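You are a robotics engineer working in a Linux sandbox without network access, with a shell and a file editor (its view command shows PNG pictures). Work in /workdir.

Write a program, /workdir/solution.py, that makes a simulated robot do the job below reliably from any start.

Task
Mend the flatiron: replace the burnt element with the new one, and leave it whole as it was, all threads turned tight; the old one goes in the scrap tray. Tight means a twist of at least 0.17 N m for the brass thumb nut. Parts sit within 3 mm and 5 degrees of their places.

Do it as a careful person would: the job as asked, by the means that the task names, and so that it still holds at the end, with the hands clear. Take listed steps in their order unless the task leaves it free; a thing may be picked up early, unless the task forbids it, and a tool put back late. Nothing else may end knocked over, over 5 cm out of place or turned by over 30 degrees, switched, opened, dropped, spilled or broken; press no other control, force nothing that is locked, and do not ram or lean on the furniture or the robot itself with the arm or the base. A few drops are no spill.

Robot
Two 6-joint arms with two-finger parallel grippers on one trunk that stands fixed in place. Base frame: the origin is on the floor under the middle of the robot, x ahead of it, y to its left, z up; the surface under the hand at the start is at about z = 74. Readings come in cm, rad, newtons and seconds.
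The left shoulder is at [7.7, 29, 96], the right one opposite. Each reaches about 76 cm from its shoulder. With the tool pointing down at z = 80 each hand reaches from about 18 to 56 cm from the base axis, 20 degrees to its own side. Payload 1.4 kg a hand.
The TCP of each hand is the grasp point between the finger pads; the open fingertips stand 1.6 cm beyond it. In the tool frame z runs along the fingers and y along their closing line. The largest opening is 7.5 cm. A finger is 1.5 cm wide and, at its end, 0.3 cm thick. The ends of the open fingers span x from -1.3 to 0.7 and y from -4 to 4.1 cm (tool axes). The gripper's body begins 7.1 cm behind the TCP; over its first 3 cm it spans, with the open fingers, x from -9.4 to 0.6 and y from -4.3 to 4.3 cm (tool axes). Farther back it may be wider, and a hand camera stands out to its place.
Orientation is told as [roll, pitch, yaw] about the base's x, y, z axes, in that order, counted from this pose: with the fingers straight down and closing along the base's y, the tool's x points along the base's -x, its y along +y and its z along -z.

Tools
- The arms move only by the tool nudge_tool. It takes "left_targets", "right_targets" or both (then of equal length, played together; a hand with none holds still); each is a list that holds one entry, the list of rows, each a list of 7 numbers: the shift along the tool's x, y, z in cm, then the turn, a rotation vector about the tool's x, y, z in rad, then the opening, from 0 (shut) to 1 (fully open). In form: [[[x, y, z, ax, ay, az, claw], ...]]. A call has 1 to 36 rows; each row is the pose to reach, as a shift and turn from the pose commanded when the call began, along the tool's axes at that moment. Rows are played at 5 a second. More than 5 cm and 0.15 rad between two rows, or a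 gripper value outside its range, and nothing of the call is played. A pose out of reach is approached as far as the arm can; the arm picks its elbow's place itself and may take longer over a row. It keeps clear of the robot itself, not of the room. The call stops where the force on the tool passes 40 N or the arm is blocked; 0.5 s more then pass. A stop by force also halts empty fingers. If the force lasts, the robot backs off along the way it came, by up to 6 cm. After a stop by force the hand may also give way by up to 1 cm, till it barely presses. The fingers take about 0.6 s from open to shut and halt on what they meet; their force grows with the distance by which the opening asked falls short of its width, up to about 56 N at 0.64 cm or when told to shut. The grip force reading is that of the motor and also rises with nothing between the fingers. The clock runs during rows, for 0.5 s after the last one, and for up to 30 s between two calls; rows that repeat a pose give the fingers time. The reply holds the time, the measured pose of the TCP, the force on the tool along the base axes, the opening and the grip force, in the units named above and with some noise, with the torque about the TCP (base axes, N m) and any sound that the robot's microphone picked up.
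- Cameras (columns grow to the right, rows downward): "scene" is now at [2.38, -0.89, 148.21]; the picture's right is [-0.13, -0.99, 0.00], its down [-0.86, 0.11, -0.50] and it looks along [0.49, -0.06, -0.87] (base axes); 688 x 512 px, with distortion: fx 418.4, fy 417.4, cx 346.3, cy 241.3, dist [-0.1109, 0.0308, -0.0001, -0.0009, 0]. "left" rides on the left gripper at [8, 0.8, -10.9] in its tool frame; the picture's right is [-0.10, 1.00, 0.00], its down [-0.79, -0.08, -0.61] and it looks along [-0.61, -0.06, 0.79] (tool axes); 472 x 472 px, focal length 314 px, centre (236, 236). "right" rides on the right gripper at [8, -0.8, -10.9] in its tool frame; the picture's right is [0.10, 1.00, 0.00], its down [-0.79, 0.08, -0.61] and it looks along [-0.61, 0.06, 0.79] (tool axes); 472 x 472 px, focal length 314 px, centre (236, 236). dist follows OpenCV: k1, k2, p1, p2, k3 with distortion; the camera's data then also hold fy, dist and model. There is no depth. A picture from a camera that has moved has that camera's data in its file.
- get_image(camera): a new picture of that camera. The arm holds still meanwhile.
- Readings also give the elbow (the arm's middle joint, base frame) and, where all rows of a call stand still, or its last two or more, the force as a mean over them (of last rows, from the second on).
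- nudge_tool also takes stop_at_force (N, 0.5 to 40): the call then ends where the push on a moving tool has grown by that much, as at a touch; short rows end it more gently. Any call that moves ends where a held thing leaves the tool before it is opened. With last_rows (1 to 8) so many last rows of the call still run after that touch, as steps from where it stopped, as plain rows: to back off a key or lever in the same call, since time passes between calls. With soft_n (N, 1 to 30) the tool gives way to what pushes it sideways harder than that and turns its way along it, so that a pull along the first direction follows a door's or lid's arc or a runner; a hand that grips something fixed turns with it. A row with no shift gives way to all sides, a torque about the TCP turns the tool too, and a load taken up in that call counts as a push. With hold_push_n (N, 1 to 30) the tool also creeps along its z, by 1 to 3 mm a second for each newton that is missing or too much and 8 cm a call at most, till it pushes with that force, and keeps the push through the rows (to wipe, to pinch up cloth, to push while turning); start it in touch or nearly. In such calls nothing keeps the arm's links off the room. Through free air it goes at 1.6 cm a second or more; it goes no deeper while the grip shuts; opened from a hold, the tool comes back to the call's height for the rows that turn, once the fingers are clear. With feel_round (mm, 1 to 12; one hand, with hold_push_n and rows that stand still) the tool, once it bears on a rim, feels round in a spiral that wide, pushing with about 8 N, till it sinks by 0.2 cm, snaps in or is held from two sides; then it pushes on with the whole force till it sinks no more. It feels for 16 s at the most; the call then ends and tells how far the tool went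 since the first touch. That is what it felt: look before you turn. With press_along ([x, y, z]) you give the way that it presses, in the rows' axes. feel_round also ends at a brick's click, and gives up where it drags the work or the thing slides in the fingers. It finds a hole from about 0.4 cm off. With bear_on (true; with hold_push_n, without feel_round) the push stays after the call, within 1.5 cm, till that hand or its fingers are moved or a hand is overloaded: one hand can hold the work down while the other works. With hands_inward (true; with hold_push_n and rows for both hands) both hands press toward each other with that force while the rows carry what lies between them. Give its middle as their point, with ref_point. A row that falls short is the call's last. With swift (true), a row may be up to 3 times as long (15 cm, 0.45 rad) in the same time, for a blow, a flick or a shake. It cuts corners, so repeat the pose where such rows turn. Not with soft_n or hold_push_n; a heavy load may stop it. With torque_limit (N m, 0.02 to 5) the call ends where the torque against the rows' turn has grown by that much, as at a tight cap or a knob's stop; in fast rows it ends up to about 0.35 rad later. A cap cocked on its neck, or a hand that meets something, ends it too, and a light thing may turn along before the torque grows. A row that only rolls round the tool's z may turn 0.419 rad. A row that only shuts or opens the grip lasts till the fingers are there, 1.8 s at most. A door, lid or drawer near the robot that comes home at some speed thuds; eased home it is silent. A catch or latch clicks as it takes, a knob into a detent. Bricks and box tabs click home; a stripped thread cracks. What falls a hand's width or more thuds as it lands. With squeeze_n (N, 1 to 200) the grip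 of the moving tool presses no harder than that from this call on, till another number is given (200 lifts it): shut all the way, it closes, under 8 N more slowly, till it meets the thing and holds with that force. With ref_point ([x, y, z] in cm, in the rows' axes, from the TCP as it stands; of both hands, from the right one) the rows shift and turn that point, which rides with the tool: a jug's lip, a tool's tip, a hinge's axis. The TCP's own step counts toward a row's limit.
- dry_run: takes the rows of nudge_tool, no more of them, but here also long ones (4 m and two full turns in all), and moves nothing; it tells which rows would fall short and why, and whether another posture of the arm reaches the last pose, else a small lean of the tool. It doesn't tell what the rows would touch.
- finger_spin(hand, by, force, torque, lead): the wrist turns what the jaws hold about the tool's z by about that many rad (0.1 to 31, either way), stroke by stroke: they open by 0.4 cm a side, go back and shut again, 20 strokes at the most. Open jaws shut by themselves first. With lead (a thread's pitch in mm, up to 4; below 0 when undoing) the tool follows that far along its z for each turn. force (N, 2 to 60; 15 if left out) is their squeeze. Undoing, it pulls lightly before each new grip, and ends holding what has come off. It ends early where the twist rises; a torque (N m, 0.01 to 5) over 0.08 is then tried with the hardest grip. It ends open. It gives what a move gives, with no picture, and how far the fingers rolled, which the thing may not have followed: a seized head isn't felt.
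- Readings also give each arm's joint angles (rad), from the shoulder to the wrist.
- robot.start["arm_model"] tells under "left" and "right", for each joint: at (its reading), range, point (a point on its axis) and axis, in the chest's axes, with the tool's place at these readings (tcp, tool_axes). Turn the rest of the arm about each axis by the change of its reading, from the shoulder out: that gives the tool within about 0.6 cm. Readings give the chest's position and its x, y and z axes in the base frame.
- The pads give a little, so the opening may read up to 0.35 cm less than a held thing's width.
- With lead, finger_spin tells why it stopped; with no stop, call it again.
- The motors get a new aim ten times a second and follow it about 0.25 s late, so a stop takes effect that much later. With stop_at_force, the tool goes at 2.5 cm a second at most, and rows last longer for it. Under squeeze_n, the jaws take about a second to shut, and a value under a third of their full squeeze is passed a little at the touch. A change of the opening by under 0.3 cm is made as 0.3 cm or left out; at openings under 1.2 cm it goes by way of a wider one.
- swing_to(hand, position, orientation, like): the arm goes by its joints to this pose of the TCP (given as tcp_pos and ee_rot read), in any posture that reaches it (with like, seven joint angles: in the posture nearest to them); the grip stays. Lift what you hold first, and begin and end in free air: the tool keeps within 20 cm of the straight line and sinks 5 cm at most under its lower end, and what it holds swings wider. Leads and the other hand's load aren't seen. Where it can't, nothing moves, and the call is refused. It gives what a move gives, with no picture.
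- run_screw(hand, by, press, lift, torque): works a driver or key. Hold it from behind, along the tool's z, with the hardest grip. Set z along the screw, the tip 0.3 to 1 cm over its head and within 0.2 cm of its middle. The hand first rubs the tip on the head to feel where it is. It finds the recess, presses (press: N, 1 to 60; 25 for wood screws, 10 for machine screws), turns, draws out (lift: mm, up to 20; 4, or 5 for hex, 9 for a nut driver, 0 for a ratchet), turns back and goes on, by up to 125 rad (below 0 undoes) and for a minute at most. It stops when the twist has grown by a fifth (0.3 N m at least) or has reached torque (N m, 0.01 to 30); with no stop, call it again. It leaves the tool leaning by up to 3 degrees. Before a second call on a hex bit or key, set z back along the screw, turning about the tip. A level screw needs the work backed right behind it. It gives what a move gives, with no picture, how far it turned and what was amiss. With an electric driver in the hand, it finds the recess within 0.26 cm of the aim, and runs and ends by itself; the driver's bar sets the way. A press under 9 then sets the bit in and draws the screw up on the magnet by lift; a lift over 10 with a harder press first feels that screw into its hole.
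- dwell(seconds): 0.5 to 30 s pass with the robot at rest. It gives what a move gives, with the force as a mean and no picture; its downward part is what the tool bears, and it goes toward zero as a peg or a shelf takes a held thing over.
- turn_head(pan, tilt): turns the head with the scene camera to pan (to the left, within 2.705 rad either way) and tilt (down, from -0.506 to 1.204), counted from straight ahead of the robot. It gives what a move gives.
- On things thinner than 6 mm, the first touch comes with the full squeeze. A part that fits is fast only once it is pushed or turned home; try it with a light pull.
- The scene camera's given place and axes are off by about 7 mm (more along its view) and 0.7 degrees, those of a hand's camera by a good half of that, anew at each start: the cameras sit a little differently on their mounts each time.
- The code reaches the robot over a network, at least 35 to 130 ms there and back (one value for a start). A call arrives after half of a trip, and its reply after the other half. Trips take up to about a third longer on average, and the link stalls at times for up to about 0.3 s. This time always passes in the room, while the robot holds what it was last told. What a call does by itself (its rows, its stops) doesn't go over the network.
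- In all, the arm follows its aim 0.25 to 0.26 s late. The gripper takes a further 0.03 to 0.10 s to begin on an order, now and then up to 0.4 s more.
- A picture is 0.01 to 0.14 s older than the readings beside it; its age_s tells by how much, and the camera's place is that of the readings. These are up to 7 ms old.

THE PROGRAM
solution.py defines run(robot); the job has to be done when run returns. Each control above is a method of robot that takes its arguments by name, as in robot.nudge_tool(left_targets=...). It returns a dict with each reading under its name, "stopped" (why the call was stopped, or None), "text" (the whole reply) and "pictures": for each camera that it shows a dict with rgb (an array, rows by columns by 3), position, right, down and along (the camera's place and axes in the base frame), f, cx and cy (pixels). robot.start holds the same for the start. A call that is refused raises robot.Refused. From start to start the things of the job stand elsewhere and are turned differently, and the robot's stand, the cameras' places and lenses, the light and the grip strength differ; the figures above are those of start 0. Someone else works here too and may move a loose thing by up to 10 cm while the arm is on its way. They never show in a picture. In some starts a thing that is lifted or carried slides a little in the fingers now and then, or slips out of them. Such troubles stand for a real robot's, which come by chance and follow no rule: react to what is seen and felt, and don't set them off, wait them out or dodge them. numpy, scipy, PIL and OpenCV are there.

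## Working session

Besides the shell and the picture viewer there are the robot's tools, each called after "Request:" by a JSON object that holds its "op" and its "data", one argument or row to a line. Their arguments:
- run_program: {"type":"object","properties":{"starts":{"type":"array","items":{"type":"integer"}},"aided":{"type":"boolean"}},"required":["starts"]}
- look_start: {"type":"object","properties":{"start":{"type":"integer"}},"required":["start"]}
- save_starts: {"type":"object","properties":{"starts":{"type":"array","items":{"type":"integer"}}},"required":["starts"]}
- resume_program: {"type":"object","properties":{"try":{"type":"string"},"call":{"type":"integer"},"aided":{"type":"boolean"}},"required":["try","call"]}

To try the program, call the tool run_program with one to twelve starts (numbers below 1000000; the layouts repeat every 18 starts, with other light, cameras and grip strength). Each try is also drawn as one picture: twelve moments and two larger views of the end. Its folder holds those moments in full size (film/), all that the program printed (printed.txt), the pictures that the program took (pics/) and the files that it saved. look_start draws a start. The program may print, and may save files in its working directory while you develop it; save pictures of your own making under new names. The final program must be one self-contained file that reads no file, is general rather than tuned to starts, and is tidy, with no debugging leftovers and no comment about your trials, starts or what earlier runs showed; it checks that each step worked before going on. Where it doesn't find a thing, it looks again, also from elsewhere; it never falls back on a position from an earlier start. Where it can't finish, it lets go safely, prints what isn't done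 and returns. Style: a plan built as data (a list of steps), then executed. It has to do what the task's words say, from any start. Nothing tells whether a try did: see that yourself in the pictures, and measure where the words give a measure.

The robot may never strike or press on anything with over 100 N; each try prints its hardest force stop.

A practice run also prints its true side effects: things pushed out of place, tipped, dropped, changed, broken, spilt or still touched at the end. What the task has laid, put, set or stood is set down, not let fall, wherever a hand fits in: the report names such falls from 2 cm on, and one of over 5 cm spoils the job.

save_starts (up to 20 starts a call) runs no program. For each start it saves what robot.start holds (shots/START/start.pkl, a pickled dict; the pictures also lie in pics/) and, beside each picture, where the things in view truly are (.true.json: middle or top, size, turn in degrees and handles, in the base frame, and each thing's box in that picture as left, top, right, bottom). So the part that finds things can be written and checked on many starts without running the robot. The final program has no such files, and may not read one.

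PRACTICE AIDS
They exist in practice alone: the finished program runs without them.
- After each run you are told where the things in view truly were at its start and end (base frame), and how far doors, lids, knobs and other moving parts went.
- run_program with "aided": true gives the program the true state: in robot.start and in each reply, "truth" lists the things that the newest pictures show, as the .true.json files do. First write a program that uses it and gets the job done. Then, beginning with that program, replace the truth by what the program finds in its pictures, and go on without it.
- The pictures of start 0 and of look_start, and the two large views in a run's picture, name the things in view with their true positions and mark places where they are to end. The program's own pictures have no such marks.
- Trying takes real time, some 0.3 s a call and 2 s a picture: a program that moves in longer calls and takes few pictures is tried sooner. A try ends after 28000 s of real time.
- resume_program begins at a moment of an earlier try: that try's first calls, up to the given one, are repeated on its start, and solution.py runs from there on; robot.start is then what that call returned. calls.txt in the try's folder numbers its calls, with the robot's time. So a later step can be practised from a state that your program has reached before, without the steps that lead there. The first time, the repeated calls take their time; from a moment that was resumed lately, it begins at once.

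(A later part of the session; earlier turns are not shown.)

```bash
cd /workdir; ls; ls dev dev/src; wc -l dev/src/*
```

```text
dev
pics
runs
shots
solution.py
start0
view
dev:
ba2.py
ba3.py
build.sh
c1.py
cal3_004_start0.pkl
cal3_004_start2.pkl
cal_004_start0.pkl
cal_004_start2.pkl
dense.py
dims.pkl
dims.py
dims2.py
e1.py
e10.py
e11.py
e12.py
e13.py
e2.py
e3.py
e4.py
e5.py
e6.py
e7.py
e8.py
e9.py
fingers.pkl
fingers.py
fingers2.py
fitk.py
kp.py
lib0.py
lib1.py
m_016_start18.pkl
m_016_start19.pkl
m_016_start21.pkl
m_016_start29.pkl
m_016_start31.pkl
m_016_start33.pkl
mont.py
obs_004_start0.pkl
obs_004_start2.pkl
ortho.py
pics_016_start18.pkl
pics_016_start19.pkl
pics_016_start21.pkl
pics_016_start29.pkl
pics_016_start31.pkl
pics_016_start33.pkl
sfm.py
sfm_004_start0.pkl
sfm_004_start2.pkl
short.sh
sol.py
src
t1.py
t2.py
t3.py
t4.py
t5.py
t6.py
t7.py
truth_table.py
views.pkl
vis.py
x_016_start18.pkl
x_016_start19.pkl
x_016_start21.pkl
x_016_start29.pkl
x_016_start31.pkl
x_016_start33.pkl

dev/src:
00_head.py
10_geometry.py
20_shapes.py
25_parts.py
30_vision.py
40_arm.py
45_calibration.py
   19 dev/src/00_head.py
   76 dev/src/10_geometry.py
  103 dev/src/20_shapes.py
   48 dev/src/25_parts.py
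  154 dev/src/30_vision.py
  124 dev/src/40_arm.py
   78 dev/src/45_calibration.py
  602 total
```

```bash
cd /workdir; cat dev/src/00_head.py dev/src/10_geometry.py dev/src/20_shapes.py dev/src/25_parts.py
```

```text
"""Mend the flatiron: strip it, swap the burnt element for the new one and build it up again.

Lengths are in cm, angles in rad. A pose is a 4 x 4 matrix; a step between two poses is a shift
and a rotation vector. The frame of every part of the iron has x toward the tip and its origin
in the part's underside.
"""
import functools
import itertools

import cv2
import numpy as np
from scipy.optimize import least_squares
from scipy.spatial.transform import Rotation


class Trouble(Exception):
    """A step did not work."""


# ---------------------------------------------------------------------------------- geometry

def vec(*values):
    return np.array(values, float)


def unit(v):
    return v / (np.linalg.norm(v, axis=-1, keepdims=True) + 1e-12)


def wrap(angle):
    return (angle + np.pi) % (2 * np.pi) - np.pi


def pose(position=(0, 0, 0), turn=(0, 0, 0)):
    position, turn = np.broadcast_arrays(np.array(position, float), np.array(turn, float))
    T = np.tile(np.eye(4), position.shape[:-1] + (1, 1))
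    T[..., :3, :3] = Rotation.from_rotvec(turn.reshape(-1, 3).copy()).as_matrix().reshape(turn.shape + (3,))
    T[..., :3, 3] = position
    return T


def flat(x=0., y=0., z=0., yaw=0.):
    x, y, z, yaw = np.broadcast_arrays(x, y, z, yaw)
    return pose(np.stack([x, y, z], -1), np.stack([0 * yaw, 0 * yaw, yaw], -1))


def inverse(T):
    return np.linalg.inv(T)


def apply(T, points):
    return np.asarray(points, float) @ np.swapaxes(T[..., :3, :3], -1, -2) + T[..., None, :3, 3]


def point(T, x=0., y=0., z=0.):
    return T[..., :3, :] @ vec(x, y, z, 1)


def yaw_of(T):
    return np.arctan2(T[..., 1, 0], T[..., 0, 0])


def tilt_of(T):
    return np.arccos(np.clip(T[2, 2], -1, 1))


def level(T, z):
    """The upright pose at height z that has the place and the heading of T."""
    return flat(T[0, 3], T[1, 3], z, yaw_of(T))


def raised(T, dz):
    return flat(z=dz) @ T


def step_between(A, B):
    return np.r_[B[:3, 3] - A[:3, 3], Rotation.from_matrix(B[:3, :3] @ A[:3, :3].T).as_rotvec()]


def stepped(T, step):
    """T shifted along the base axes and turned about its own origin."""
    result = pose(turn=step[3:]) @ T
    result[:3, 3] = T[:3, 3] + step[:3]
    return result


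def apart(A, B):
    return np.linalg.norm(A[..., :2, 3] - B[..., :2, 3], axis=-1)


def downward(x, y, z, yaw=0., pitch=0., roll=0.):
    """A tool pose with the fingers down; at zero yaw the hand's camera is on the -x side."""
    return flat(x, y, z, yaw) @ pose(turn=(0, pitch, 0)) @ pose(turn=(roll, 0, 0)) @ np.diag([-1., 1, -1, 1])


# ------------------------------------------------------------------------------------ shapes

def disc(x, y, radius):
    angles = np.arange(20) * np.pi / 10
    return np.c_[x + radius * np.cos(angles), y + radius * np.sin(angles)]


def slab(x, y, length, width, corner=0.):
    """A rectangle with rounded corners."""
    arc = np.linspace(0, np.pi / 2, 6) if corner else vec(0)
    return np.vstack([
        vec(x + sx * (length / 2 - corner), y + sy * (width / 2 - corner))
        + corner * np.c_[np.cos(arc + k * np.pi / 2), np.sin(arc + k * np.pi / 2)]
        for k, (sx, sy) in enumerate([(1, 1), (-1, 1), (-1, -1), (1, -1)])])


def boat(stations, half_widths):
    side = np.c_[stations, half_widths]
    return np.vstack([side * [1, -1], side[::-1]])


class Prism:
    """A convex upright prism; without height it is a mark or the mouth of a hole.

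    Its `edges` are those that show in a picture: the far and the near rim of the top,
    the foot, and the upright sides. `shade` is the look of its top.
    """

    def __init__(self, outline, bottom, top, edges="far near foot sides", shade=None):
        self.outline, self.bottom, self.top, self.edges, self.shade = outline, bottom, top, edges, shade
        sides = np.roll(outline, -1, 0) - outline
        lengths = np.linalg.norm(sides, axis=1)
        self.normals = unit(sides)[:, ::-1] * [1, -1]
        self.limits = (self.normals * outline).sum(1)
        count = int(np.clip(lengths.sum() / 0.35, 14, 200))
        along = (np.arange(count) + 0.5) * lengths.sum() / count
        self.side = np.searchsorted(np.cumsum(lengths), along)
        self.tangents = np.c_[unit(sides)[self.side], np.zeros(count)]
        rest = along - (np.cumsum(lengths) - lengths)[self.side]
        self.rim = outline[self.side] + rest[:, None] * self.tangents[:, :2]

    def outside(self, points):
        """How far points lie outside the outline."""
        return (points[..., :2] @ self.normals.T - self.limits).max(-1)

    def contour(self, eye):
        """Points of the edges that face an eye or stand out against the background, with tangents."""
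        ahead = self.normals @ eye[:2] - self.limits
        height = self.top - self.bottom
        rim = np.c_[self.rim, np.full(len(self.rim), self.top)]
        wall = ahead[self.side] * height / ((eye - rim) ** 2).sum(1)
        top = np.where(wall > 0, "near" in self.edges, "far" in self.edges)
        foot = (wall > 0.008) & ("foot" in self.edges)
        points, tangents = [rim[top], rim[foot] - [0, 0, height]], [self.tangents[top], self.tangents[foot]]
        if "sides" in self.edges:
            heights = np.arange(self.bottom + 0.2, self.top - 0.1, 0.3)
            for corner in self.outline[(ahead > 0) != np.roll(ahead > 0, 1)]:
                points.append(np.c_[np.tile(corner, (len(heights), 1)), heights])
                tangents.append(np.tile([0., 0, 1], (len(heights), 1)))
        return np.vstack(points), np.vstack(tangents)

    def hides(self, points, eye):
        normals = np.vstack([np.c_[self.normals, np.zeros(len(self.normals))], [0, 0, 1], [0, 0, -1]])
        room = np.r_[self.limits, self.top, -self.bottom] - 0.02 - points @ normals.T
        rate = (eye - points) @ normals.T + 1e-9
        enter = np.where(rate < 0, room / rate, 0).max(1)
        return enter < np.where(rate > 0, room / rate, 1).min(1)

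    def moved(self, T):
        outline = self.outline @ T[:2, :2].T + T[:2, 3]
        return Prism(outline, self.bottom + T[2, 3], self.top + T[2, 3], self.edges, self.shade)

    def face(self):
        """Points spread over the top."""
        middle, rim = self.rim.mean(0), self.rim[::len(self.rim) // 10]
        spots = np.vstack([middle + share * (rim - middle) for share in (0.5, 0.8)])
        return np.c_[spots, np.full(len(spots), self.top)]


class Wire:
    """A chain of straight edges that hides nothing."""

    def __init__(self, corners):
        legs = [np.linspace(a, b, 5 + int(np.linalg.norm(b - a) / 0.2))[1:-1] for a, b in zip(corners, corners[1:])]
        self.points = np.vstack(legs)
        self.tangents = unit(np.vstack([np.gradient(leg, axis=0) for leg in legs]))

    def contour(self, eye):
        return self.points, self.tangents

    def hides(self, points, eye):
        return np.zeros(len(points), bool)


def hidden(shape, points, eye):
    return np.any([prism.hides(points, eye) for prism in shape], axis=0)


def contour(shape, eye):
    """The edge points of a list of prisms that an eye can see, and their tangents."""
    points, tangents = (np.vstack(column) for column in zip(*(prism.contour(eye) for prism in shape)))
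    seen = ~hidden(shape, points, eye)
    return points[seen], tangents[seen]


# ------------------------------------------------------------------------------------- parts

FRONT_STUD, REAR_STUD, SHAFT, BLOCK = 3.7, -5.7, -1.0, -8.2
STUDS, STUD_TOP, SHAFT_TOP = (FRONT_STUD, REAR_STUD), 12.0, 6.2


def stud_holes(z, radius=0.38):
    return [Prism(disc(x, 0, radius), z, z) for x in STUDS]


def element_shape(shade, edges="far foot"):
    sheet = boat((-9.48, -7.59, -4.48, -1.21, 2.01, 4.96, 7.42, 9.13), (4.17, 4.46, 4.56, 4.36, 3.73, 2.66, 1.29, 0.02))
    return [Prism(sheet, 0, 0.3, edges, shade), Prism(slab(BLOCK, 0, 1.67, 3.3, 0.2), 0.3, 1.75, "far near"),
            *(Prism(disc(BLOCK, y, 0.33), 1.75, 1.95, "far near") for y in (-0.9, 0.9)), *stud_holes(0.3, 0.35)]


SOLE = boat((-10.21, -7.7, -4.39, -1.18, 2.06, 4.99, 7.75, 10.2), (4.81, 5.23, 5.32, 5.11, 4.48, 3.45, 1.95, 0.06))
PLATE = boat((-7.0, -4.48, -1.2, 1.98, 4.95, 7.45, 8.96), (4.39, 4.49, 4.28, 3.68, 2.57, 1.18, 0.02))
COVER = boat((-10.23, -9.99, -7.59, -4.45, -1.2, 2.09, 4.99, 7.76, 10.14),
             (4.6, 4.87, 5.24, 5.33, 5.13, 4.49, 3.45, 1.99, 0.15))
NUT = [Prism(disc(0, 0, 1.21), 0.5, 1.6, "far near foot", "brass"), Prism(disc(0, 0, 0.32), 1.6, 1.6),
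       Prism(disc(0, 0, 0.8), 0, 0.5, "")]
SHAPES = {
    "board": [Prism(slab(0, 0, 82, 32), -0.9, 0, "far near", "wood")],
    "leaflet": [Prism(slab(0, 26.5 + 0.72 * z, 42, 21), 0, z + 3, "") for z in range(0, 27, 3)],
    "tray": [Prism(slab(0, 0, 21.5, 12.5, 0.75), 0, 2.8, "far foot", "red")],
    "sticks": [Prism(slab(-2.3, 0, 12, 10), 0, 0.8, "")],
    "soleplate": [Prism(SOLE, 0, 0.8, "far near", "grey"),
                  *(Prism(disc(x, 0, 0.29), 0.8, 11.9, "sides") for x in STUDS),
                  *(Prism(disc(x, 0, 0.2), 11.9, STUD_TOP, "far near") for x in STUDS)],
    "burnt element": element_shape("dull"),
    "new element": element_shape("grey"),
    "plate": [Prism(PLATE, 0, 0.8, "far foot", "grey"), Prism(slab(SHAFT, 0, 3.55, 3.55), 0.8, 1.6, "foot"),
              Prism(slab(SHAFT, 0, 2.8, 2.8), 1.6, 2.2, ""), Prism(disc(SHAFT, 0, 1.0), 2.2, 2.5, "", "brass"),
              Prism(disc(SHAFT, 0, 0.38), 2.5, 5.1, ""), *stud_holes(0.8)],
    "cover": [Prism(COVER, 0, 3.41, "far near", "grey"), Prism(slab(-1.07, 0, 12.96, 4.6, 1.5), 3.41, 4.6, "far near"),
              *stud_holes(4.6), Prism(disc(SHAFT, 0, 0.55), 4.6, 4.6)],
    "knob": [Prism(disc(0, 0, 1.98), 0, 1.3, "far foot", "red"), Prism(disc(0, 0, 0.46), 1.3, 1.3)],
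    "handle": [Prism(slab(-1.25, 0, 13.48, 2.56, 1.27), 3.38, 4.94, "far foot", "dark"),
               *(Prism(disc(x, 0, 1.13), 0, 3.38, "foot sides") for x in STUDS), *stud_holes(5.2, 0.59)],
    "front nut": NUT,
    "rear nut": NUT,
}
SEATS = {"burnt element": flat(z=0.8), "new element": flat(z=0.8), "plate": flat(z=1.1), "cover": flat(z=0.8),
         "knob": flat(SHAFT, z=5.4), "handle": flat(z=5.4),
         "front nut": flat(FRONT_STUD, z=10.6), "rear nut": flat(REAR_STUD, z=10.6)}
```

```bash
cd /workdir; cat dev/src/30_vision.py dev/src/40_arm.py
```

```text
# ------------------------------------------------------------------------------------ vision

class Picture:
    """A camera's picture with the camera's pose; `free` marks what the gripper doesn't hide."""

    def __init__(self, data, eye=None):
        self.rgb = cv2.GaussianBlur(np.asarray(data["rgb"], np.float32), (0, 0), 0.6)
        self.focal = vec(data["f"], data.get("fy", data["f"]))
        self.centre = vec(data["cx"], data["cy"]) - 0.5
        self.dist = data.get("dist", np.zeros(5))
        self.given = self.given_pose(data)
        self.eye = self.given if eye is None else eye
        self.free = np.pad(np.ones(np.array(self.rgb.shape[:2]) - 6, np.uint8), 3)

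    @staticmethod
    def given_pose(data):
        axes = np.array([data["right"], data["down"], data["along"]]).T
        return pose(data["position"], Rotation.from_matrix(axes).as_rotvec())

    def project(self, points):
        local = (points - self.eye[:3, 3]) @ self.eye[:3, :3]
        x, y = np.moveaxis(local[..., :2] / np.maximum(local[..., 2:], 0.5), -1, 0)
        k1, k2, p1, p2, k3 = self.dist
        r2 = np.minimum(x * x + y * y, 2)
        radial = 1 + r2 * (k1 + r2 * (k2 + r2 * k3))
        bent = [x * radial + 2 * p1 * x * y + p2 * (r2 + 2 * x * x),
                y * radial + 2 * p2 * x * y + p1 * (r2 + 2 * y * y)]
        return np.stack(bent, -1) * self.focal + self.centre

    def blank(self, points):
        """Leave out the part of the picture that the hull of these points covers."""
        hull = cv2.convexHull(self.project(points).round().astype(np.int32))
        cv2.fillConvexPoly(self.free, hull, 0)
        cv2.polylines(self.free, [hull], True, 0, 5)

    def sample(self, pixels, image=None):
        grid = np.array(pixels, np.float32, ndmin=3)
        values = cv2.remap(self.rgb if image is None else image, grid, None, cv2.INTER_LINEAR,
                           borderMode=cv2.BORDER_REPLICATE)
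        return values if np.ndim(pixels) == 3 else values[0]

    def shows(self, points):
        return self.sample(self.project(points), self.free) > 0

    def nearest_edges(self, points, tangents, reach):
        """Seek an edge across each tangent: its pixel, its normal and its clearness from 0 to 1."""
        pixels = self.project(points)
        along = unit(self.project(points + 0.01 * tangents) - pixels)
        across = along[:, ::-1] * [1, -1]
        offsets = np.arange(-np.ceil(reach) - 1.5, np.ceil(reach) + 1.6, 0.5)
        line = pixels[:, None] + offsets[:, None] * across[:, None]
        colour = sum(self.sample(line + k * along[:, None]) for k in (-1, 0, 1)) / 3
        slope = np.linalg.norm(colour[:, 2:] - colour[:, :-2], axis=2)
        contrast = (slope / (colour[:, 1:-1].mean(2) + 40))[:, 1:-1]
        before, here, after = slope[:, :-2], slope[:, 1:-1], slope[:, 2:]
        offsets = offsets[2:-2]
        merit = ((here >= before) & (here > after)) * contrast / (contrast + 0.3)
        best = np.arange(len(points)), np.argmax(merit * np.exp(-(offsets / reach) ** 2), axis=1)
        finer = 0.25 * (after - before)[best] / np.maximum((2 * here - before - after)[best], 1e-6)
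        clear = (merit[best] > 0) * np.clip((contrast[best] - 0.025) / 0.06, 0, 1)
        return pixels + (offsets[best[1]] + np.clip(finer, -0.5, 0.5))[:, None] * across, across, clear


def shade_map(rgb, shade, usual):
    """How well colours suit a shade, from 0 to 1; `usual` is the picture's middle brightness."""
    bright = rgb.max(-1) / usual
    vivid = (rgb.max(-1) - rgb.min(-1)) / (rgb.max(-1) + 8)
    red = (0.6 - (rgb[..., 1] + 5) / (rgb[..., 0] + 5)) / 0.1
    terms = {"red": [red], "brass": [(vivid - 0.55) / 0.12, 1.5 - red], "grey": [(0.36 - vivid) / 0.1],
             "dark": [(0.6 - bright) / 0.2], "dull": [(0.9 - bright) / 0.2, 1 - red],
             "wood": [(vivid - 0.25) / 0.1, 1 - red, (bright - 0.6) / 0.3]}[shade]
    return np.clip(np.min(terms, axis=0), 0, 1)


def plan_view(picture, middle, half, cell):
    """A level plane as seen from above: its colours, and its edges as complex numbers at twice their angle."""
    x, y = np.meshgrid(*[np.arange(-half, half + 1) * cell] * 2)
    points = middle + np.stack([x, y, 0 * x], -1)
    pixels_per_cell = picture.focal[0] * cell / np.linalg.norm(middle - picture.eye[:3, 3])
    rgb = picture.sample(picture.project(points), cv2.GaussianBlur(picture.rgb, (0, 0), 0.45 * pixels_per_cell))
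    free = cv2.erode(picture.shows(points).astype(np.uint8), np.ones((3, 3), np.uint8))
    slope = (cv2.Sobel(rgb, -1, 1, 0) + 1j * cv2.Sobel(rgb, -1, 0, 1)) / 4
    edges = (slope ** 2).sum(-1) / (rgb.mean(-1) + 40) ** 2
    return rgb, (free * edges / (np.abs(edges) + 0.02)).astype(np.complex64), free


def search(shape, guess, picture, radius, turn):
    """The likeliest poses of a shape within a radius and a turn of a guess, with scores up to 1."""
    size = max(np.linalg.norm(prism.outline, axis=1).max() for prism in shape)
    cell = max(size / 45, 0.08, np.linalg.norm(guess[:3, 3] - picture.eye[:3, 3]) / picture.focal[0])
    shifts, margin = int(radius / cell) + 1, int(size / cell) + 2
    view = functools.cache(lambda z: plan_view(picture, guess[:3, 3] + [0, 0, z], shifts + margin, cell))
    usual = np.median(picture.rgb.max(-1)[picture.free > 0])
    shades = functools.cache(lambda z, shade: shade_map(view(z)[0], shade, usual) * view(z)[2])

    def window(image, spot):
        column, row = np.round(spot[:2] / cell).astype(int) + margin
        return image[row:row + 2 * shifts + 1, column:column + 2 * shifts + 1]

    found = []
    for yaw in yaw_of(guess) + np.linspace(-turn, turn, 2 * int(np.ceil(turn * size / cell / 1.5)) + 1):
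        eye, turned = point(inverse(flat(*guess[:3, 3], yaw)) @ picture.eye), flat(yaw=yaw)
        points, tangents = contour(shape, eye)
        chosen = np.flatnonzero(tangents[:, 2] == 0)[::1 + len(points) // 130]
        outline = [(window(view(spot[2])[1], spot) * -complex(x, -y) ** 2).real
                   for spot, (x, y, _) in zip(apply(turned, points[chosen]), apply(turned, tangents[chosen]))]
        faces = [window(shades(prism.top, prism.shade), spot) for prism in shape if prism.shade
                 for spot in apply(turned, prism.face()[~hidden(shape, prism.face(), eye)])]
        score = 0.7 * sum(outline) / len(outline) + 0.3 * sum(faces) / max(len(faces), 1)
        for _ in range(3):
            row, column = np.unravel_index(score.argmax(), score.shape)
            place = guess[:3, 3] + cell * vec(column - shifts, row - shifts, 0)
            found.append((score[row, column], flat(*place, yaw)))
            score[max(row - 4, 0):row + 5, max(column - 4, 0):column + 5] = -1
    best = []
    for score, T in sorted(found, key=lambda entry: -entry[0]):
        if all(np.linalg.norm(step_between(T, other) * np.repeat([1, size], 3)) > 4 * cell for _, other in best):
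            best.append((score, T))
        if len(best) == 3:
            break
    return best


def fit(shape, guess, pictures, spread, reaches=(6, 4, 3, 2, 2, 1.5), start=None):
    """Draw a shape onto the edges in pictures; `spread` is how far each freedom may be off the guess.

    Gives the pose, the share of the edge points in view that lie on an edge, and their number.
    """
    T = guess if start is None else start
    prior = 1 / np.array(spread, float) ** 2
    for reach in reaches:
        slopes, misses, clear = [], [], []
        for picture in pictures:
            points, tangents = contour(shape, point(inverse(T) @ picture.eye))
            shown = picture.shows(apply(T, points))
            if shown.any():
                points, tangents = points[shown], tangents[shown]
                edges, across, clearness = picture.nearest_edges(apply(T, points), tangents @ T[:3, :3].T, reach)
                moved = picture.project(apply(T @ pose(*np.split(1e-4 * np.eye(7, 6), 2, axis=1)), points))
                miss = ((edges - moved) * across).sum(-1)
                slopes.append((miss[6] - miss[:6]).T / 1e-4)
                misses.append(miss[6])
                clear.append(clearness)
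        if not misses:
            return T, 0., 0
        J, miss, clear = np.vstack(slopes), np.concatenate(misses), np.concatenate(clear)
        off, step = step_between(np.eye(4), inverse(guess) @ T), np.zeros(6)
        for scale in (0.6, 0.4, 0.3):
            weight = clear / (1 + ((miss - J @ step) / (scale * reach)) ** 2)
            step = np.linalg.solve(J.T * weight @ J + np.diag(prior), J.T @ (weight * miss) - prior * off)
        T = T @ pose(step[:3], step[3:])
    return T, np.mean(clear * (np.abs(miss - J @ step) < 1.2)), len(miss)



# -------------------------------------------------------------------------------------- arms

SHOULDER, UPPER_ARM, FOREARM, WRIST = 2.0, 26.4, 25.22, 7.4
LINKS = [((0, 0, 0), 2), ((SHOULDER, 0, 0), 1), ((0, 0, UPPER_ARM), 1),
         ((0, 0, FOREARM), 1), ((0, 0, WRIST), 0), ((0, 0, 0), 2)]
HAND = pose((4.4, 0, 16.63))
JOINT_LOW, JOINT_HIGH = vec(-1.5, -0.7, 0.2, -1.27, -1.5, -2.03), vec(1.5, 2.0, 2.7, 1.75, 1.5, 2.03)
SWING_PLAY, PITCH_FLEX, LEAN_FLEX = 0.0022, 0.012, 0.011
FULL_GAP = 7.5
FINGER = np.array([(0.843, 2.246, -5.365), (0.719, 0.691, -1.319), (0.65, 0.241, 1.498), (0.558, 0, 1.526),
                   (-0.518, 0, 1.577), (-1.67, 0, 0.16), (-2.834, 0.06, -1.162), (-8, 0, -7), (0.85, 2.3, -7)])


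def fingers(gap):
    """The corners of both fingers as the hand's camera sees them, in the tool's frame."""
    return [(FINGER + [0, gap / 2, 0]) * [1, side, 1] for side in (-1, 1)]


class Arm:
    """One arm. `pose` is where its tool is and `aim` where it is told to be, both corrected by
    the offsets of the joints; `command` is the aim as the robot itself reckons it."""

    def __init__(self, robot, name):
        self.robot, self.name = robot, name
        self.side = 1 if name == "left" else -1
        self.base = pose(vec(*robot.start["arm_model"][name]["point"][0][:2], 0) + robot.start["chest position"])
        self.offsets, self.swing = np.zeros(6), 0.
        self.take_readings(robot.start)
        self.command, self.opening = self.reading, self.gap
        self.given_mount = inverse(self.reading) @ Picture.given_pose(robot.start["pictures"][name])
        self.mount = self.given_mount

    def forward(self, joints):
        T = self.base
        for (shift, axis), angle in zip(LINKS, np.moveaxis(joints, -1, 0)):
            T = T @ pose(shift, np.multiply.outer(angle, np.eye(3)[axis]))
        return T @ HAND

    def joints(self, tool):
        T = inverse(self.base) @ tool @ inverse(HAND)
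        swing = np.arctan2(T[..., 1, 3], T[..., 0, 3])
        T = flat(yaw=-swing) @ T
        pitch = np.arctan2(T[..., 0, 2], T[..., 2, 2]) % (2 * np.pi)
        out, up = T[..., 0, 3] - SHOULDER - WRIST * np.sin(pitch), T[..., 2, 3] - WRIST * np.cos(pitch)
        elbow = np.arccos(np.clip((out ** 2 + up ** 2 - UPPER_ARM ** 2 - FOREARM ** 2)
                                  / (2 * UPPER_ARM * FOREARM), -1, 1))
        shoulder = np.arctan2(out, up) - np.arctan2(FOREARM * np.sin(elbow), UPPER_ARM + FOREARM * np.cos(elbow))
        return np.stack([swing, shoulder, elbow, pitch - shoulder - elbow,
                         -np.arcsin(np.clip(T[..., 1, 2], -1, 1)), np.arctan2(T[..., 1, 0], T[..., 1, 1])], -1)

    def bend(self, joints):
        """How far the links are off their motors: the offsets, and the hand's weight on the wrist."""
        return (self.offsets + np.multiply.outer(np.sin(joints[..., 1:4].sum(-1)), PITCH_FLEX * np.eye(6)[3])
                - np.multiply.outer(np.sin(joints[..., 4]), LEAN_FLEX * np.eye(6)[4]))

    def motors(self, tool):
        joints = self.joints(tool)
        return joints - self.bend(joints - self.offsets)

    def leeway(self, tool):
        """The least angle that any joint has left at a tool pose; below zero it is out of reach."""
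        motors = self.motors(tool)
        return np.minimum(motors - JOINT_LOW, JOINT_HIGH - motors).min(-1)

    def corrected(self, reading):
        """The true pose for a reading. The first joint has play and trails its motor."""
        joints = self.joints(reading)
        joints[0] = self.swing = np.clip(self.swing, joints[0] - SWING_PLAY, joints[0] + SWING_PLAY)
        return self.forward(joints + self.bend(joints))

    @property
    def aim(self):
        joints = self.joints(self.command)
        return self.forward(joints + self.bend(joints))

    def take_readings(self, reply):
        self.reading = downward(*reply[self.name + "_tcp_pos"], *reply[self.name + "_ee_rot"][::-1])
        self.pose = self.corrected(self.reading)
        self.gap = reply[self.name + "_finger_gap"]
        self.force = vec(*reply[self.name + "_contact_force"])
        self.twist = reply[self.name + "_wrist_torque"][2]

    def follow(self, aims, **options):
        """Play these aims, one a row."""
        commands = self.forward(np.clip(self.motors(np.array(aims)), JOINT_LOW, JOINT_HIGH))
        for first in range(0, len(commands), 36):
            batch = commands[first:first + 36]
            rows = [[*step_between(np.eye(4), inverse(self.command) @ T).tolist(), min(self.opening / FULL_GAP, 1.)]
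                    for T in batch]
            reply = self.robot.nudge_tool(**{self.name + "_targets": [rows]}, **options)
            self.take_readings(reply)
            self.command = batch[-1]
            if reply["stopped"]:
                self.command = self.reading
                raise Trouble(f"the {self.name} arm was stopped: {reply['stopped']}")

    def swing_to(self, goal):
        """Go to a pose by the joints."""
        start, end = self.joints(self.aim), self.joints(goal)
        count = int(np.abs((end - start) * [1.3, 1.3, 1, 1, 1, 1]).sum() / 0.25) + 2
        while np.any(row_sizes(self.forward(np.linspace(start, end, count))) > 1):
            count += 1
        self.follow(self.forward(np.linspace(start, end, count))[1:])

    def photograph(self):
        data = self.robot.get_image(camera=self.name)["pictures"][self.name]
        self.pose = self.corrected(Picture.given_pose(data) @ inverse(self.given_mount))
        return self.develop(data)

    def develop(self, data):
        picture = Picture(data, self.mount)
        for finger in fingers(self.gap):
            picture.blank(finger[1:7])
            picture.blank(finger[[0, 1, 6, 7, 8]])
        picture.blank(np.array([(0.8, y, z) for y in (-7, 7) for z in (-5.6, -10)]))
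        picture.tool, picture.eye = self.pose, self.pose @ self.mount
        return picture


def row_sizes(poses, pace=4.):
    """The steps along a list of poses, as shares of what one row may do."""
    steps = np.array([step_between(A, B) for A, B in zip(poses, poses[1:])])
    return np.maximum(np.linalg.norm(steps[:, :3], axis=1) / pace, np.linalg.norm(steps[:, 3:], axis=1) / 0.135)
```

```bash
cd /workdir; cat dev/src/45_calibration.py dev/c1.py dev/vis.py dev/build.sh
```

```text
# ------------------------------------------------------------------------------- calibration

def features(picture):
    """Keypoints of a picture as rays in the camera's frame, and their descriptors."""
    grey = cv2.cvtColor(picture.rgb, cv2.COLOR_RGB2GRAY)
    grey = np.clip(grey * 150 / np.median(grey[picture.free > 0]), 0, 255).astype(np.uint8)
    sift = cv2.SIFT_create(contrastThreshold=0.02, sigma=1.3, enable_precise_upscale=True)
    keys, descriptors = sift.detectAndCompute(grey, cv2.erode(picture.free, np.ones((9, 9), np.uint8)))
    if len(keys) < 20:
        return np.zeros((2, 3)), np.zeros((2, 128), np.float32)
    small = np.array([key.size < 14 for key in keys])
    bent = (np.array([key.pt for key in keys])[small] - picture.centre) / picture.focal
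    rays = cv2.undistortPoints(bent[:, None], np.eye(3), picture.dist)[:, 0]
    return np.c_[rays, np.ones(len(rays))], descriptors[small]


def matches(pictures):
    """Rays to the same spot from two pictures: the pictures' numbers and the rays, pair by pair."""
    found, numbers, rays = [features(picture) for picture in pictures], [], []
    for i, j in itertools.combinations(range(len(pictures)), 2):
        pairs = np.array([(found[i][0][best.queryIdx], found[j][0][best.trainIdx])
                          for best, next_best in cv2.BFMatcher().knnMatch(found[i][1], found[j][1], k=2)
                          if best.distance < 0.7 * next_best.distance])
        if len(pairs) >= 15:
            agree = cv2.findEssentialMat(pairs[:, 0, :2].copy(), pairs[:, 1, :2].copy(), np.eye(3),
                                         cv2.RANSAC, 0.99, 0.0025)[1]
            if agree is not None and agree.sum() >= 12:
                rays.extend(pairs[agree.ravel() > 0])
                numbers.extend([(i, j)] * int(agree.sum()))
    return np.array(numbers), np.array(rays)


def ray_misses(eyes, numbers, rays):
    """The angles by which matched rays fail to meet."""
    first, second = np.einsum("nkab,nkb->kna", eyes[numbers][..., :3, :3], unit(rays))
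    baseline = eyes[numbers[:, 0], :3, 3] - eyes[numbers[:, 1], :3, 3]
    one, other = np.cross(baseline, first), np.cross(baseline, second)
    return (one * second).sum(1) / np.sqrt((one ** 2 + other ** 2).sum(1))


def mount_from_fingers(arm, pictures):
    """The pose of a hand's camera on its tool. In the mean of many pictures only the fingers are sharp."""
    mean = Picture({**arm.robot.start["pictures"][arm.name], "rgb": np.mean([p.rgb for p in pictures], 0)}, arm.mount)
    shift, share, _ = fit([Wire(finger[:7]) for finger in fingers(arm.gap)], np.eye(4), [mean],
                          [0.6] * 3 + [0.008] * 3, (30, 20, 15, 10, 6, 4, 3, 2))
    if share < 0.8:
        raise Trouble(f"the {arm.name} camera doesn't show the fingers")
    return inverse(shift) @ arm.mount


def calibrate(scene, views):
    """Set the offsets of the arms' joints so that all pictures agree; gives the scene camera's error."""
    numbers, rays = matches([scene] + [picture for pictures in views.values() for picture in pictures])
    if len(rays) < 500:
        raise Trouble("the pictures have too little in common")
    numbers, rays = (column[::1 + len(rays) // 8000] for column in (numbers, rays))
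    motors = {arm: arm.motors(np.array([picture.tool for picture in views[arm]])) for arm in views}
    mounts, bases = {arm: arm.mount for arm in views}, {arm: arm.base for arm in views}
    spread = np.repeat([0.7, 0.012] + [0.02, 0.045, 0.05, 0.004, 0.7] * len(views), 3)

    def misses(unknowns):
        values = unknowns * spread
        eyes = [scene.given @ pose(values[:3], values[3:6])]
        for arm, own in zip(views, values[6:].reshape(-1, 15)):
            arm.offsets = own[:6]
            arm.mount, arm.base = pose(own[6:9], own[9:12]) @ mounts[arm], pose(own[12:]) @ bases[arm]
            eyes.extend(arm.forward(motors[arm] + arm.bend(motors[arm])) @ arm.mount)
        return ray_misses(np.array(eyes), numbers, rays)

    best = np.zeros(len(spread))
    for scale in (0.05, 0.01, 0.003, 0.0015):
        best = least_squares(lambda x: np.r_[np.arctan(misses(x) / scale) * np.sqrt(600 / len(rays)), x],
                             best, max_nfev=10).x
    if np.median(np.abs(misses(best))) > 0.003:
        raise Trouble("the pictures don't agree")
    return pose(*(best * spread)[:6].reshape(2, 3))

import pickle,time
def sighting(arm, target, distance, turn):
    T = turn.copy()
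    ahead = arm.mount[:3, 3] + np.multiply.outer(distance, vec(-np.sin(.36), 0, np.cos(.36)))
    T[..., :3, 3] = target - (turn[..., :3, :3] @ ahead[..., None])[..., 0]
    return T
HULL=np.array([(x,y,z) for x,z in[(0,1.6),(-9.4,-7.1),(0.6,-7.1),(10,-9),(10,-13)] for y in(-4.5,4.5)])
def rest(a):
    h=a.side*.5; a.swing_to(downward(6+22*np.cos(h),30*a.side+22*np.sin(h),100,h))
def run(robot):
    A={n:Arm(robot,n) for n in('left','right')}; rec=[]
    for a in A.values(): rest(a)
    o=robot.get_image(camera='scene'); rec.append(dict(arm='scene',pic=o['pictures']['scene'],truth=o['truth'],tag='scene'))
    T={t['name']:t for t in o['truth']}
    fr=lambda n: flat(*T[n]['centre'][:2],74.9,np.radians(T[n]['yaw']))
    board=fr('iron repair board')
    rng=np.random.default_rng(1)
    def snap(a,tag):
        d=a.photograph(); rec.append(dict(arm=a.name,pic=d,reading=a.reading,pose=a.pose,gap=a.gap,tag=tag))
    for a in A.values():
        N=6000
        turn=flat(yaw=rng.uniform(-1.6,1.6,N))@pose(turn=np.c_[rng.uniform(-.5,.5,N),rng.uniform(-.7,.2,N),np.zeros(N)])@np.diag([-1.,1,-1,1])
        C=sighting(a,point(board,0,12,2)+rng.uniform(-1,1,(N,3))*[5,8,0],rng.uniform(25,50,N),turn)
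        H=apply(C,HULL); Hb=apply(inverse(board)@C,HULL)
        ok=(a.leeway(C)>.1)&(H[...,2].min(1)>91.5)&(H[...,0].min(1)>19)&(Hb[...,1].max(1)<19)&(C[:,2,3]<108)
        C=C[ok]; Q=a.joints(C); Qn=Q/Q.std(0); ch=[0]
        while len(ch)<18: ch.append(np.argmax(np.linalg.norm(Qn[:,None]-Qn[ch],axis=2).min(1)))
        rank={c:i for i,c in enumerate(ch)}
        while ch:
            c=min(ch,key=lambda c:np.abs(Q[c]-a.joints(a.aim)).max()); ch.remove(c)
            a.swing_to(C[c]); snap(a,f'cal{rank[c]}')
        print(a.name,len(C),time.time())
        for name,z,dist,yaws in [('soleplate',6,27,(0,.8,1.5) if a.side<0 else(0,-1)),('new element' if a.side<0 else 'scrap tray',1,31,(0,-1.2*a.side))]:
            for yaw in yaws:
                p=point(fr(name),0,0,z); out=unit((p-a.base[:3,3])*[1,1,0])
                for tilt in np.arange(0,1,.05):
                    G=sighting(a,p,dist,pose(turn=np.cross(out,[0,0,1])*tilt)@downward(0,0,0,yaw))
                    G=raised(G,max(0,91-apply(G,HULL)[:,2].min()))
                    if a.leeway(G)>.1: a.swing_to(G); snap(a,name); break
        rest(a)
    o=robot.get_image(camera='scene'); rec.append(dict(arm='scene',pic=o['pictures']['scene'],truth=o['truth'],tag='scene'))
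    pickle.dump((robot.start,rec),open('rec.pkl','wb'))
import sys,pickle,time; sys.path.insert(0,'dev')
from sol import *
np.set_printoptions(precision=2,suppress=True,linewidth=200)
def draw(P,items,s=3,crop=True,size=None,gam=.7):
    im=cv2.resize((255*(P.rgb/255)**gam).astype(np.uint8)[...,::-1],None,fx=s,fy=s,interpolation=cv2.INTER_CUBIC); U=[]
    for shape,T in items:
        p=contour(shape,point(inverse(T)@P.eye))[0]; p=apply(T,p); u=(P.project(p[P.shows(p)])+.5)*s-.5; U.append(u)
        for a in u: cv2.circle(im,tuple((a*16).astype(int)),14,(0,255,0),-1,cv2.LINE_AA,4)
    U=np.vstack(U)
    if crop and len(U):
        a=np.maximum(U.min(0)-20,0).astype(int); b=(U.max(0)+20).astype(int); im=im[a[1]:b[1],a[0]:b[0]]
    return im
def sheet(ims,out,W=1900):
    rows=[[]]
    for i in ims:
        if sum(j.shape[1] for j in rows[-1])+i.shape[1]>W and rows[-1]: rows.append([])
        rows[-1].append(i[:,:W])
    M=[]
    for r in rows:
        h=max(i.shape[0] for i in r); m=np.hstack([np.pad(i,((0,h-i.shape[0]),(0,0),(0,0))) for i in r]); M.append(np.pad(m,((0,0),(0,W-m.shape[1]),(0,0))))
    cv2.imwrite(out,np.vstack(M))
def old(run):
    out=[]
    for r in pickle.load(open(f'runs/{run}_start0/rec.pkl','rb')):
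        class a: pass
        a.pose=np.eye(4); a.pose[:3,:3]=r['R']; a.pose[:3,3]=r['p']; a.gap=r['gap']
        d=dict(rgb=r['rgb'],f=313.6,cx=236,cy=236,position=r['tc'],right=r['Rc'][:,0],down=r['Rc'][:,1],along=r['Rc'][:,2])
        a.mount=inverse(a.pose)@Picture.given_pose(d); P=Arm.develop(a,d); P.truth={t['name']:t for t in r['truth'] or []}; P.tag=r['tag']; out.append(P)
    return out
def tp(t,z=74.9,dx=0): return flat(*t['centre'][:2],z,np.radians(t['yaw']))@flat(-dx)
#!/bin/sh
cd /workdir; cat dev/src/[0-9]*.py > dev/sol.py
```

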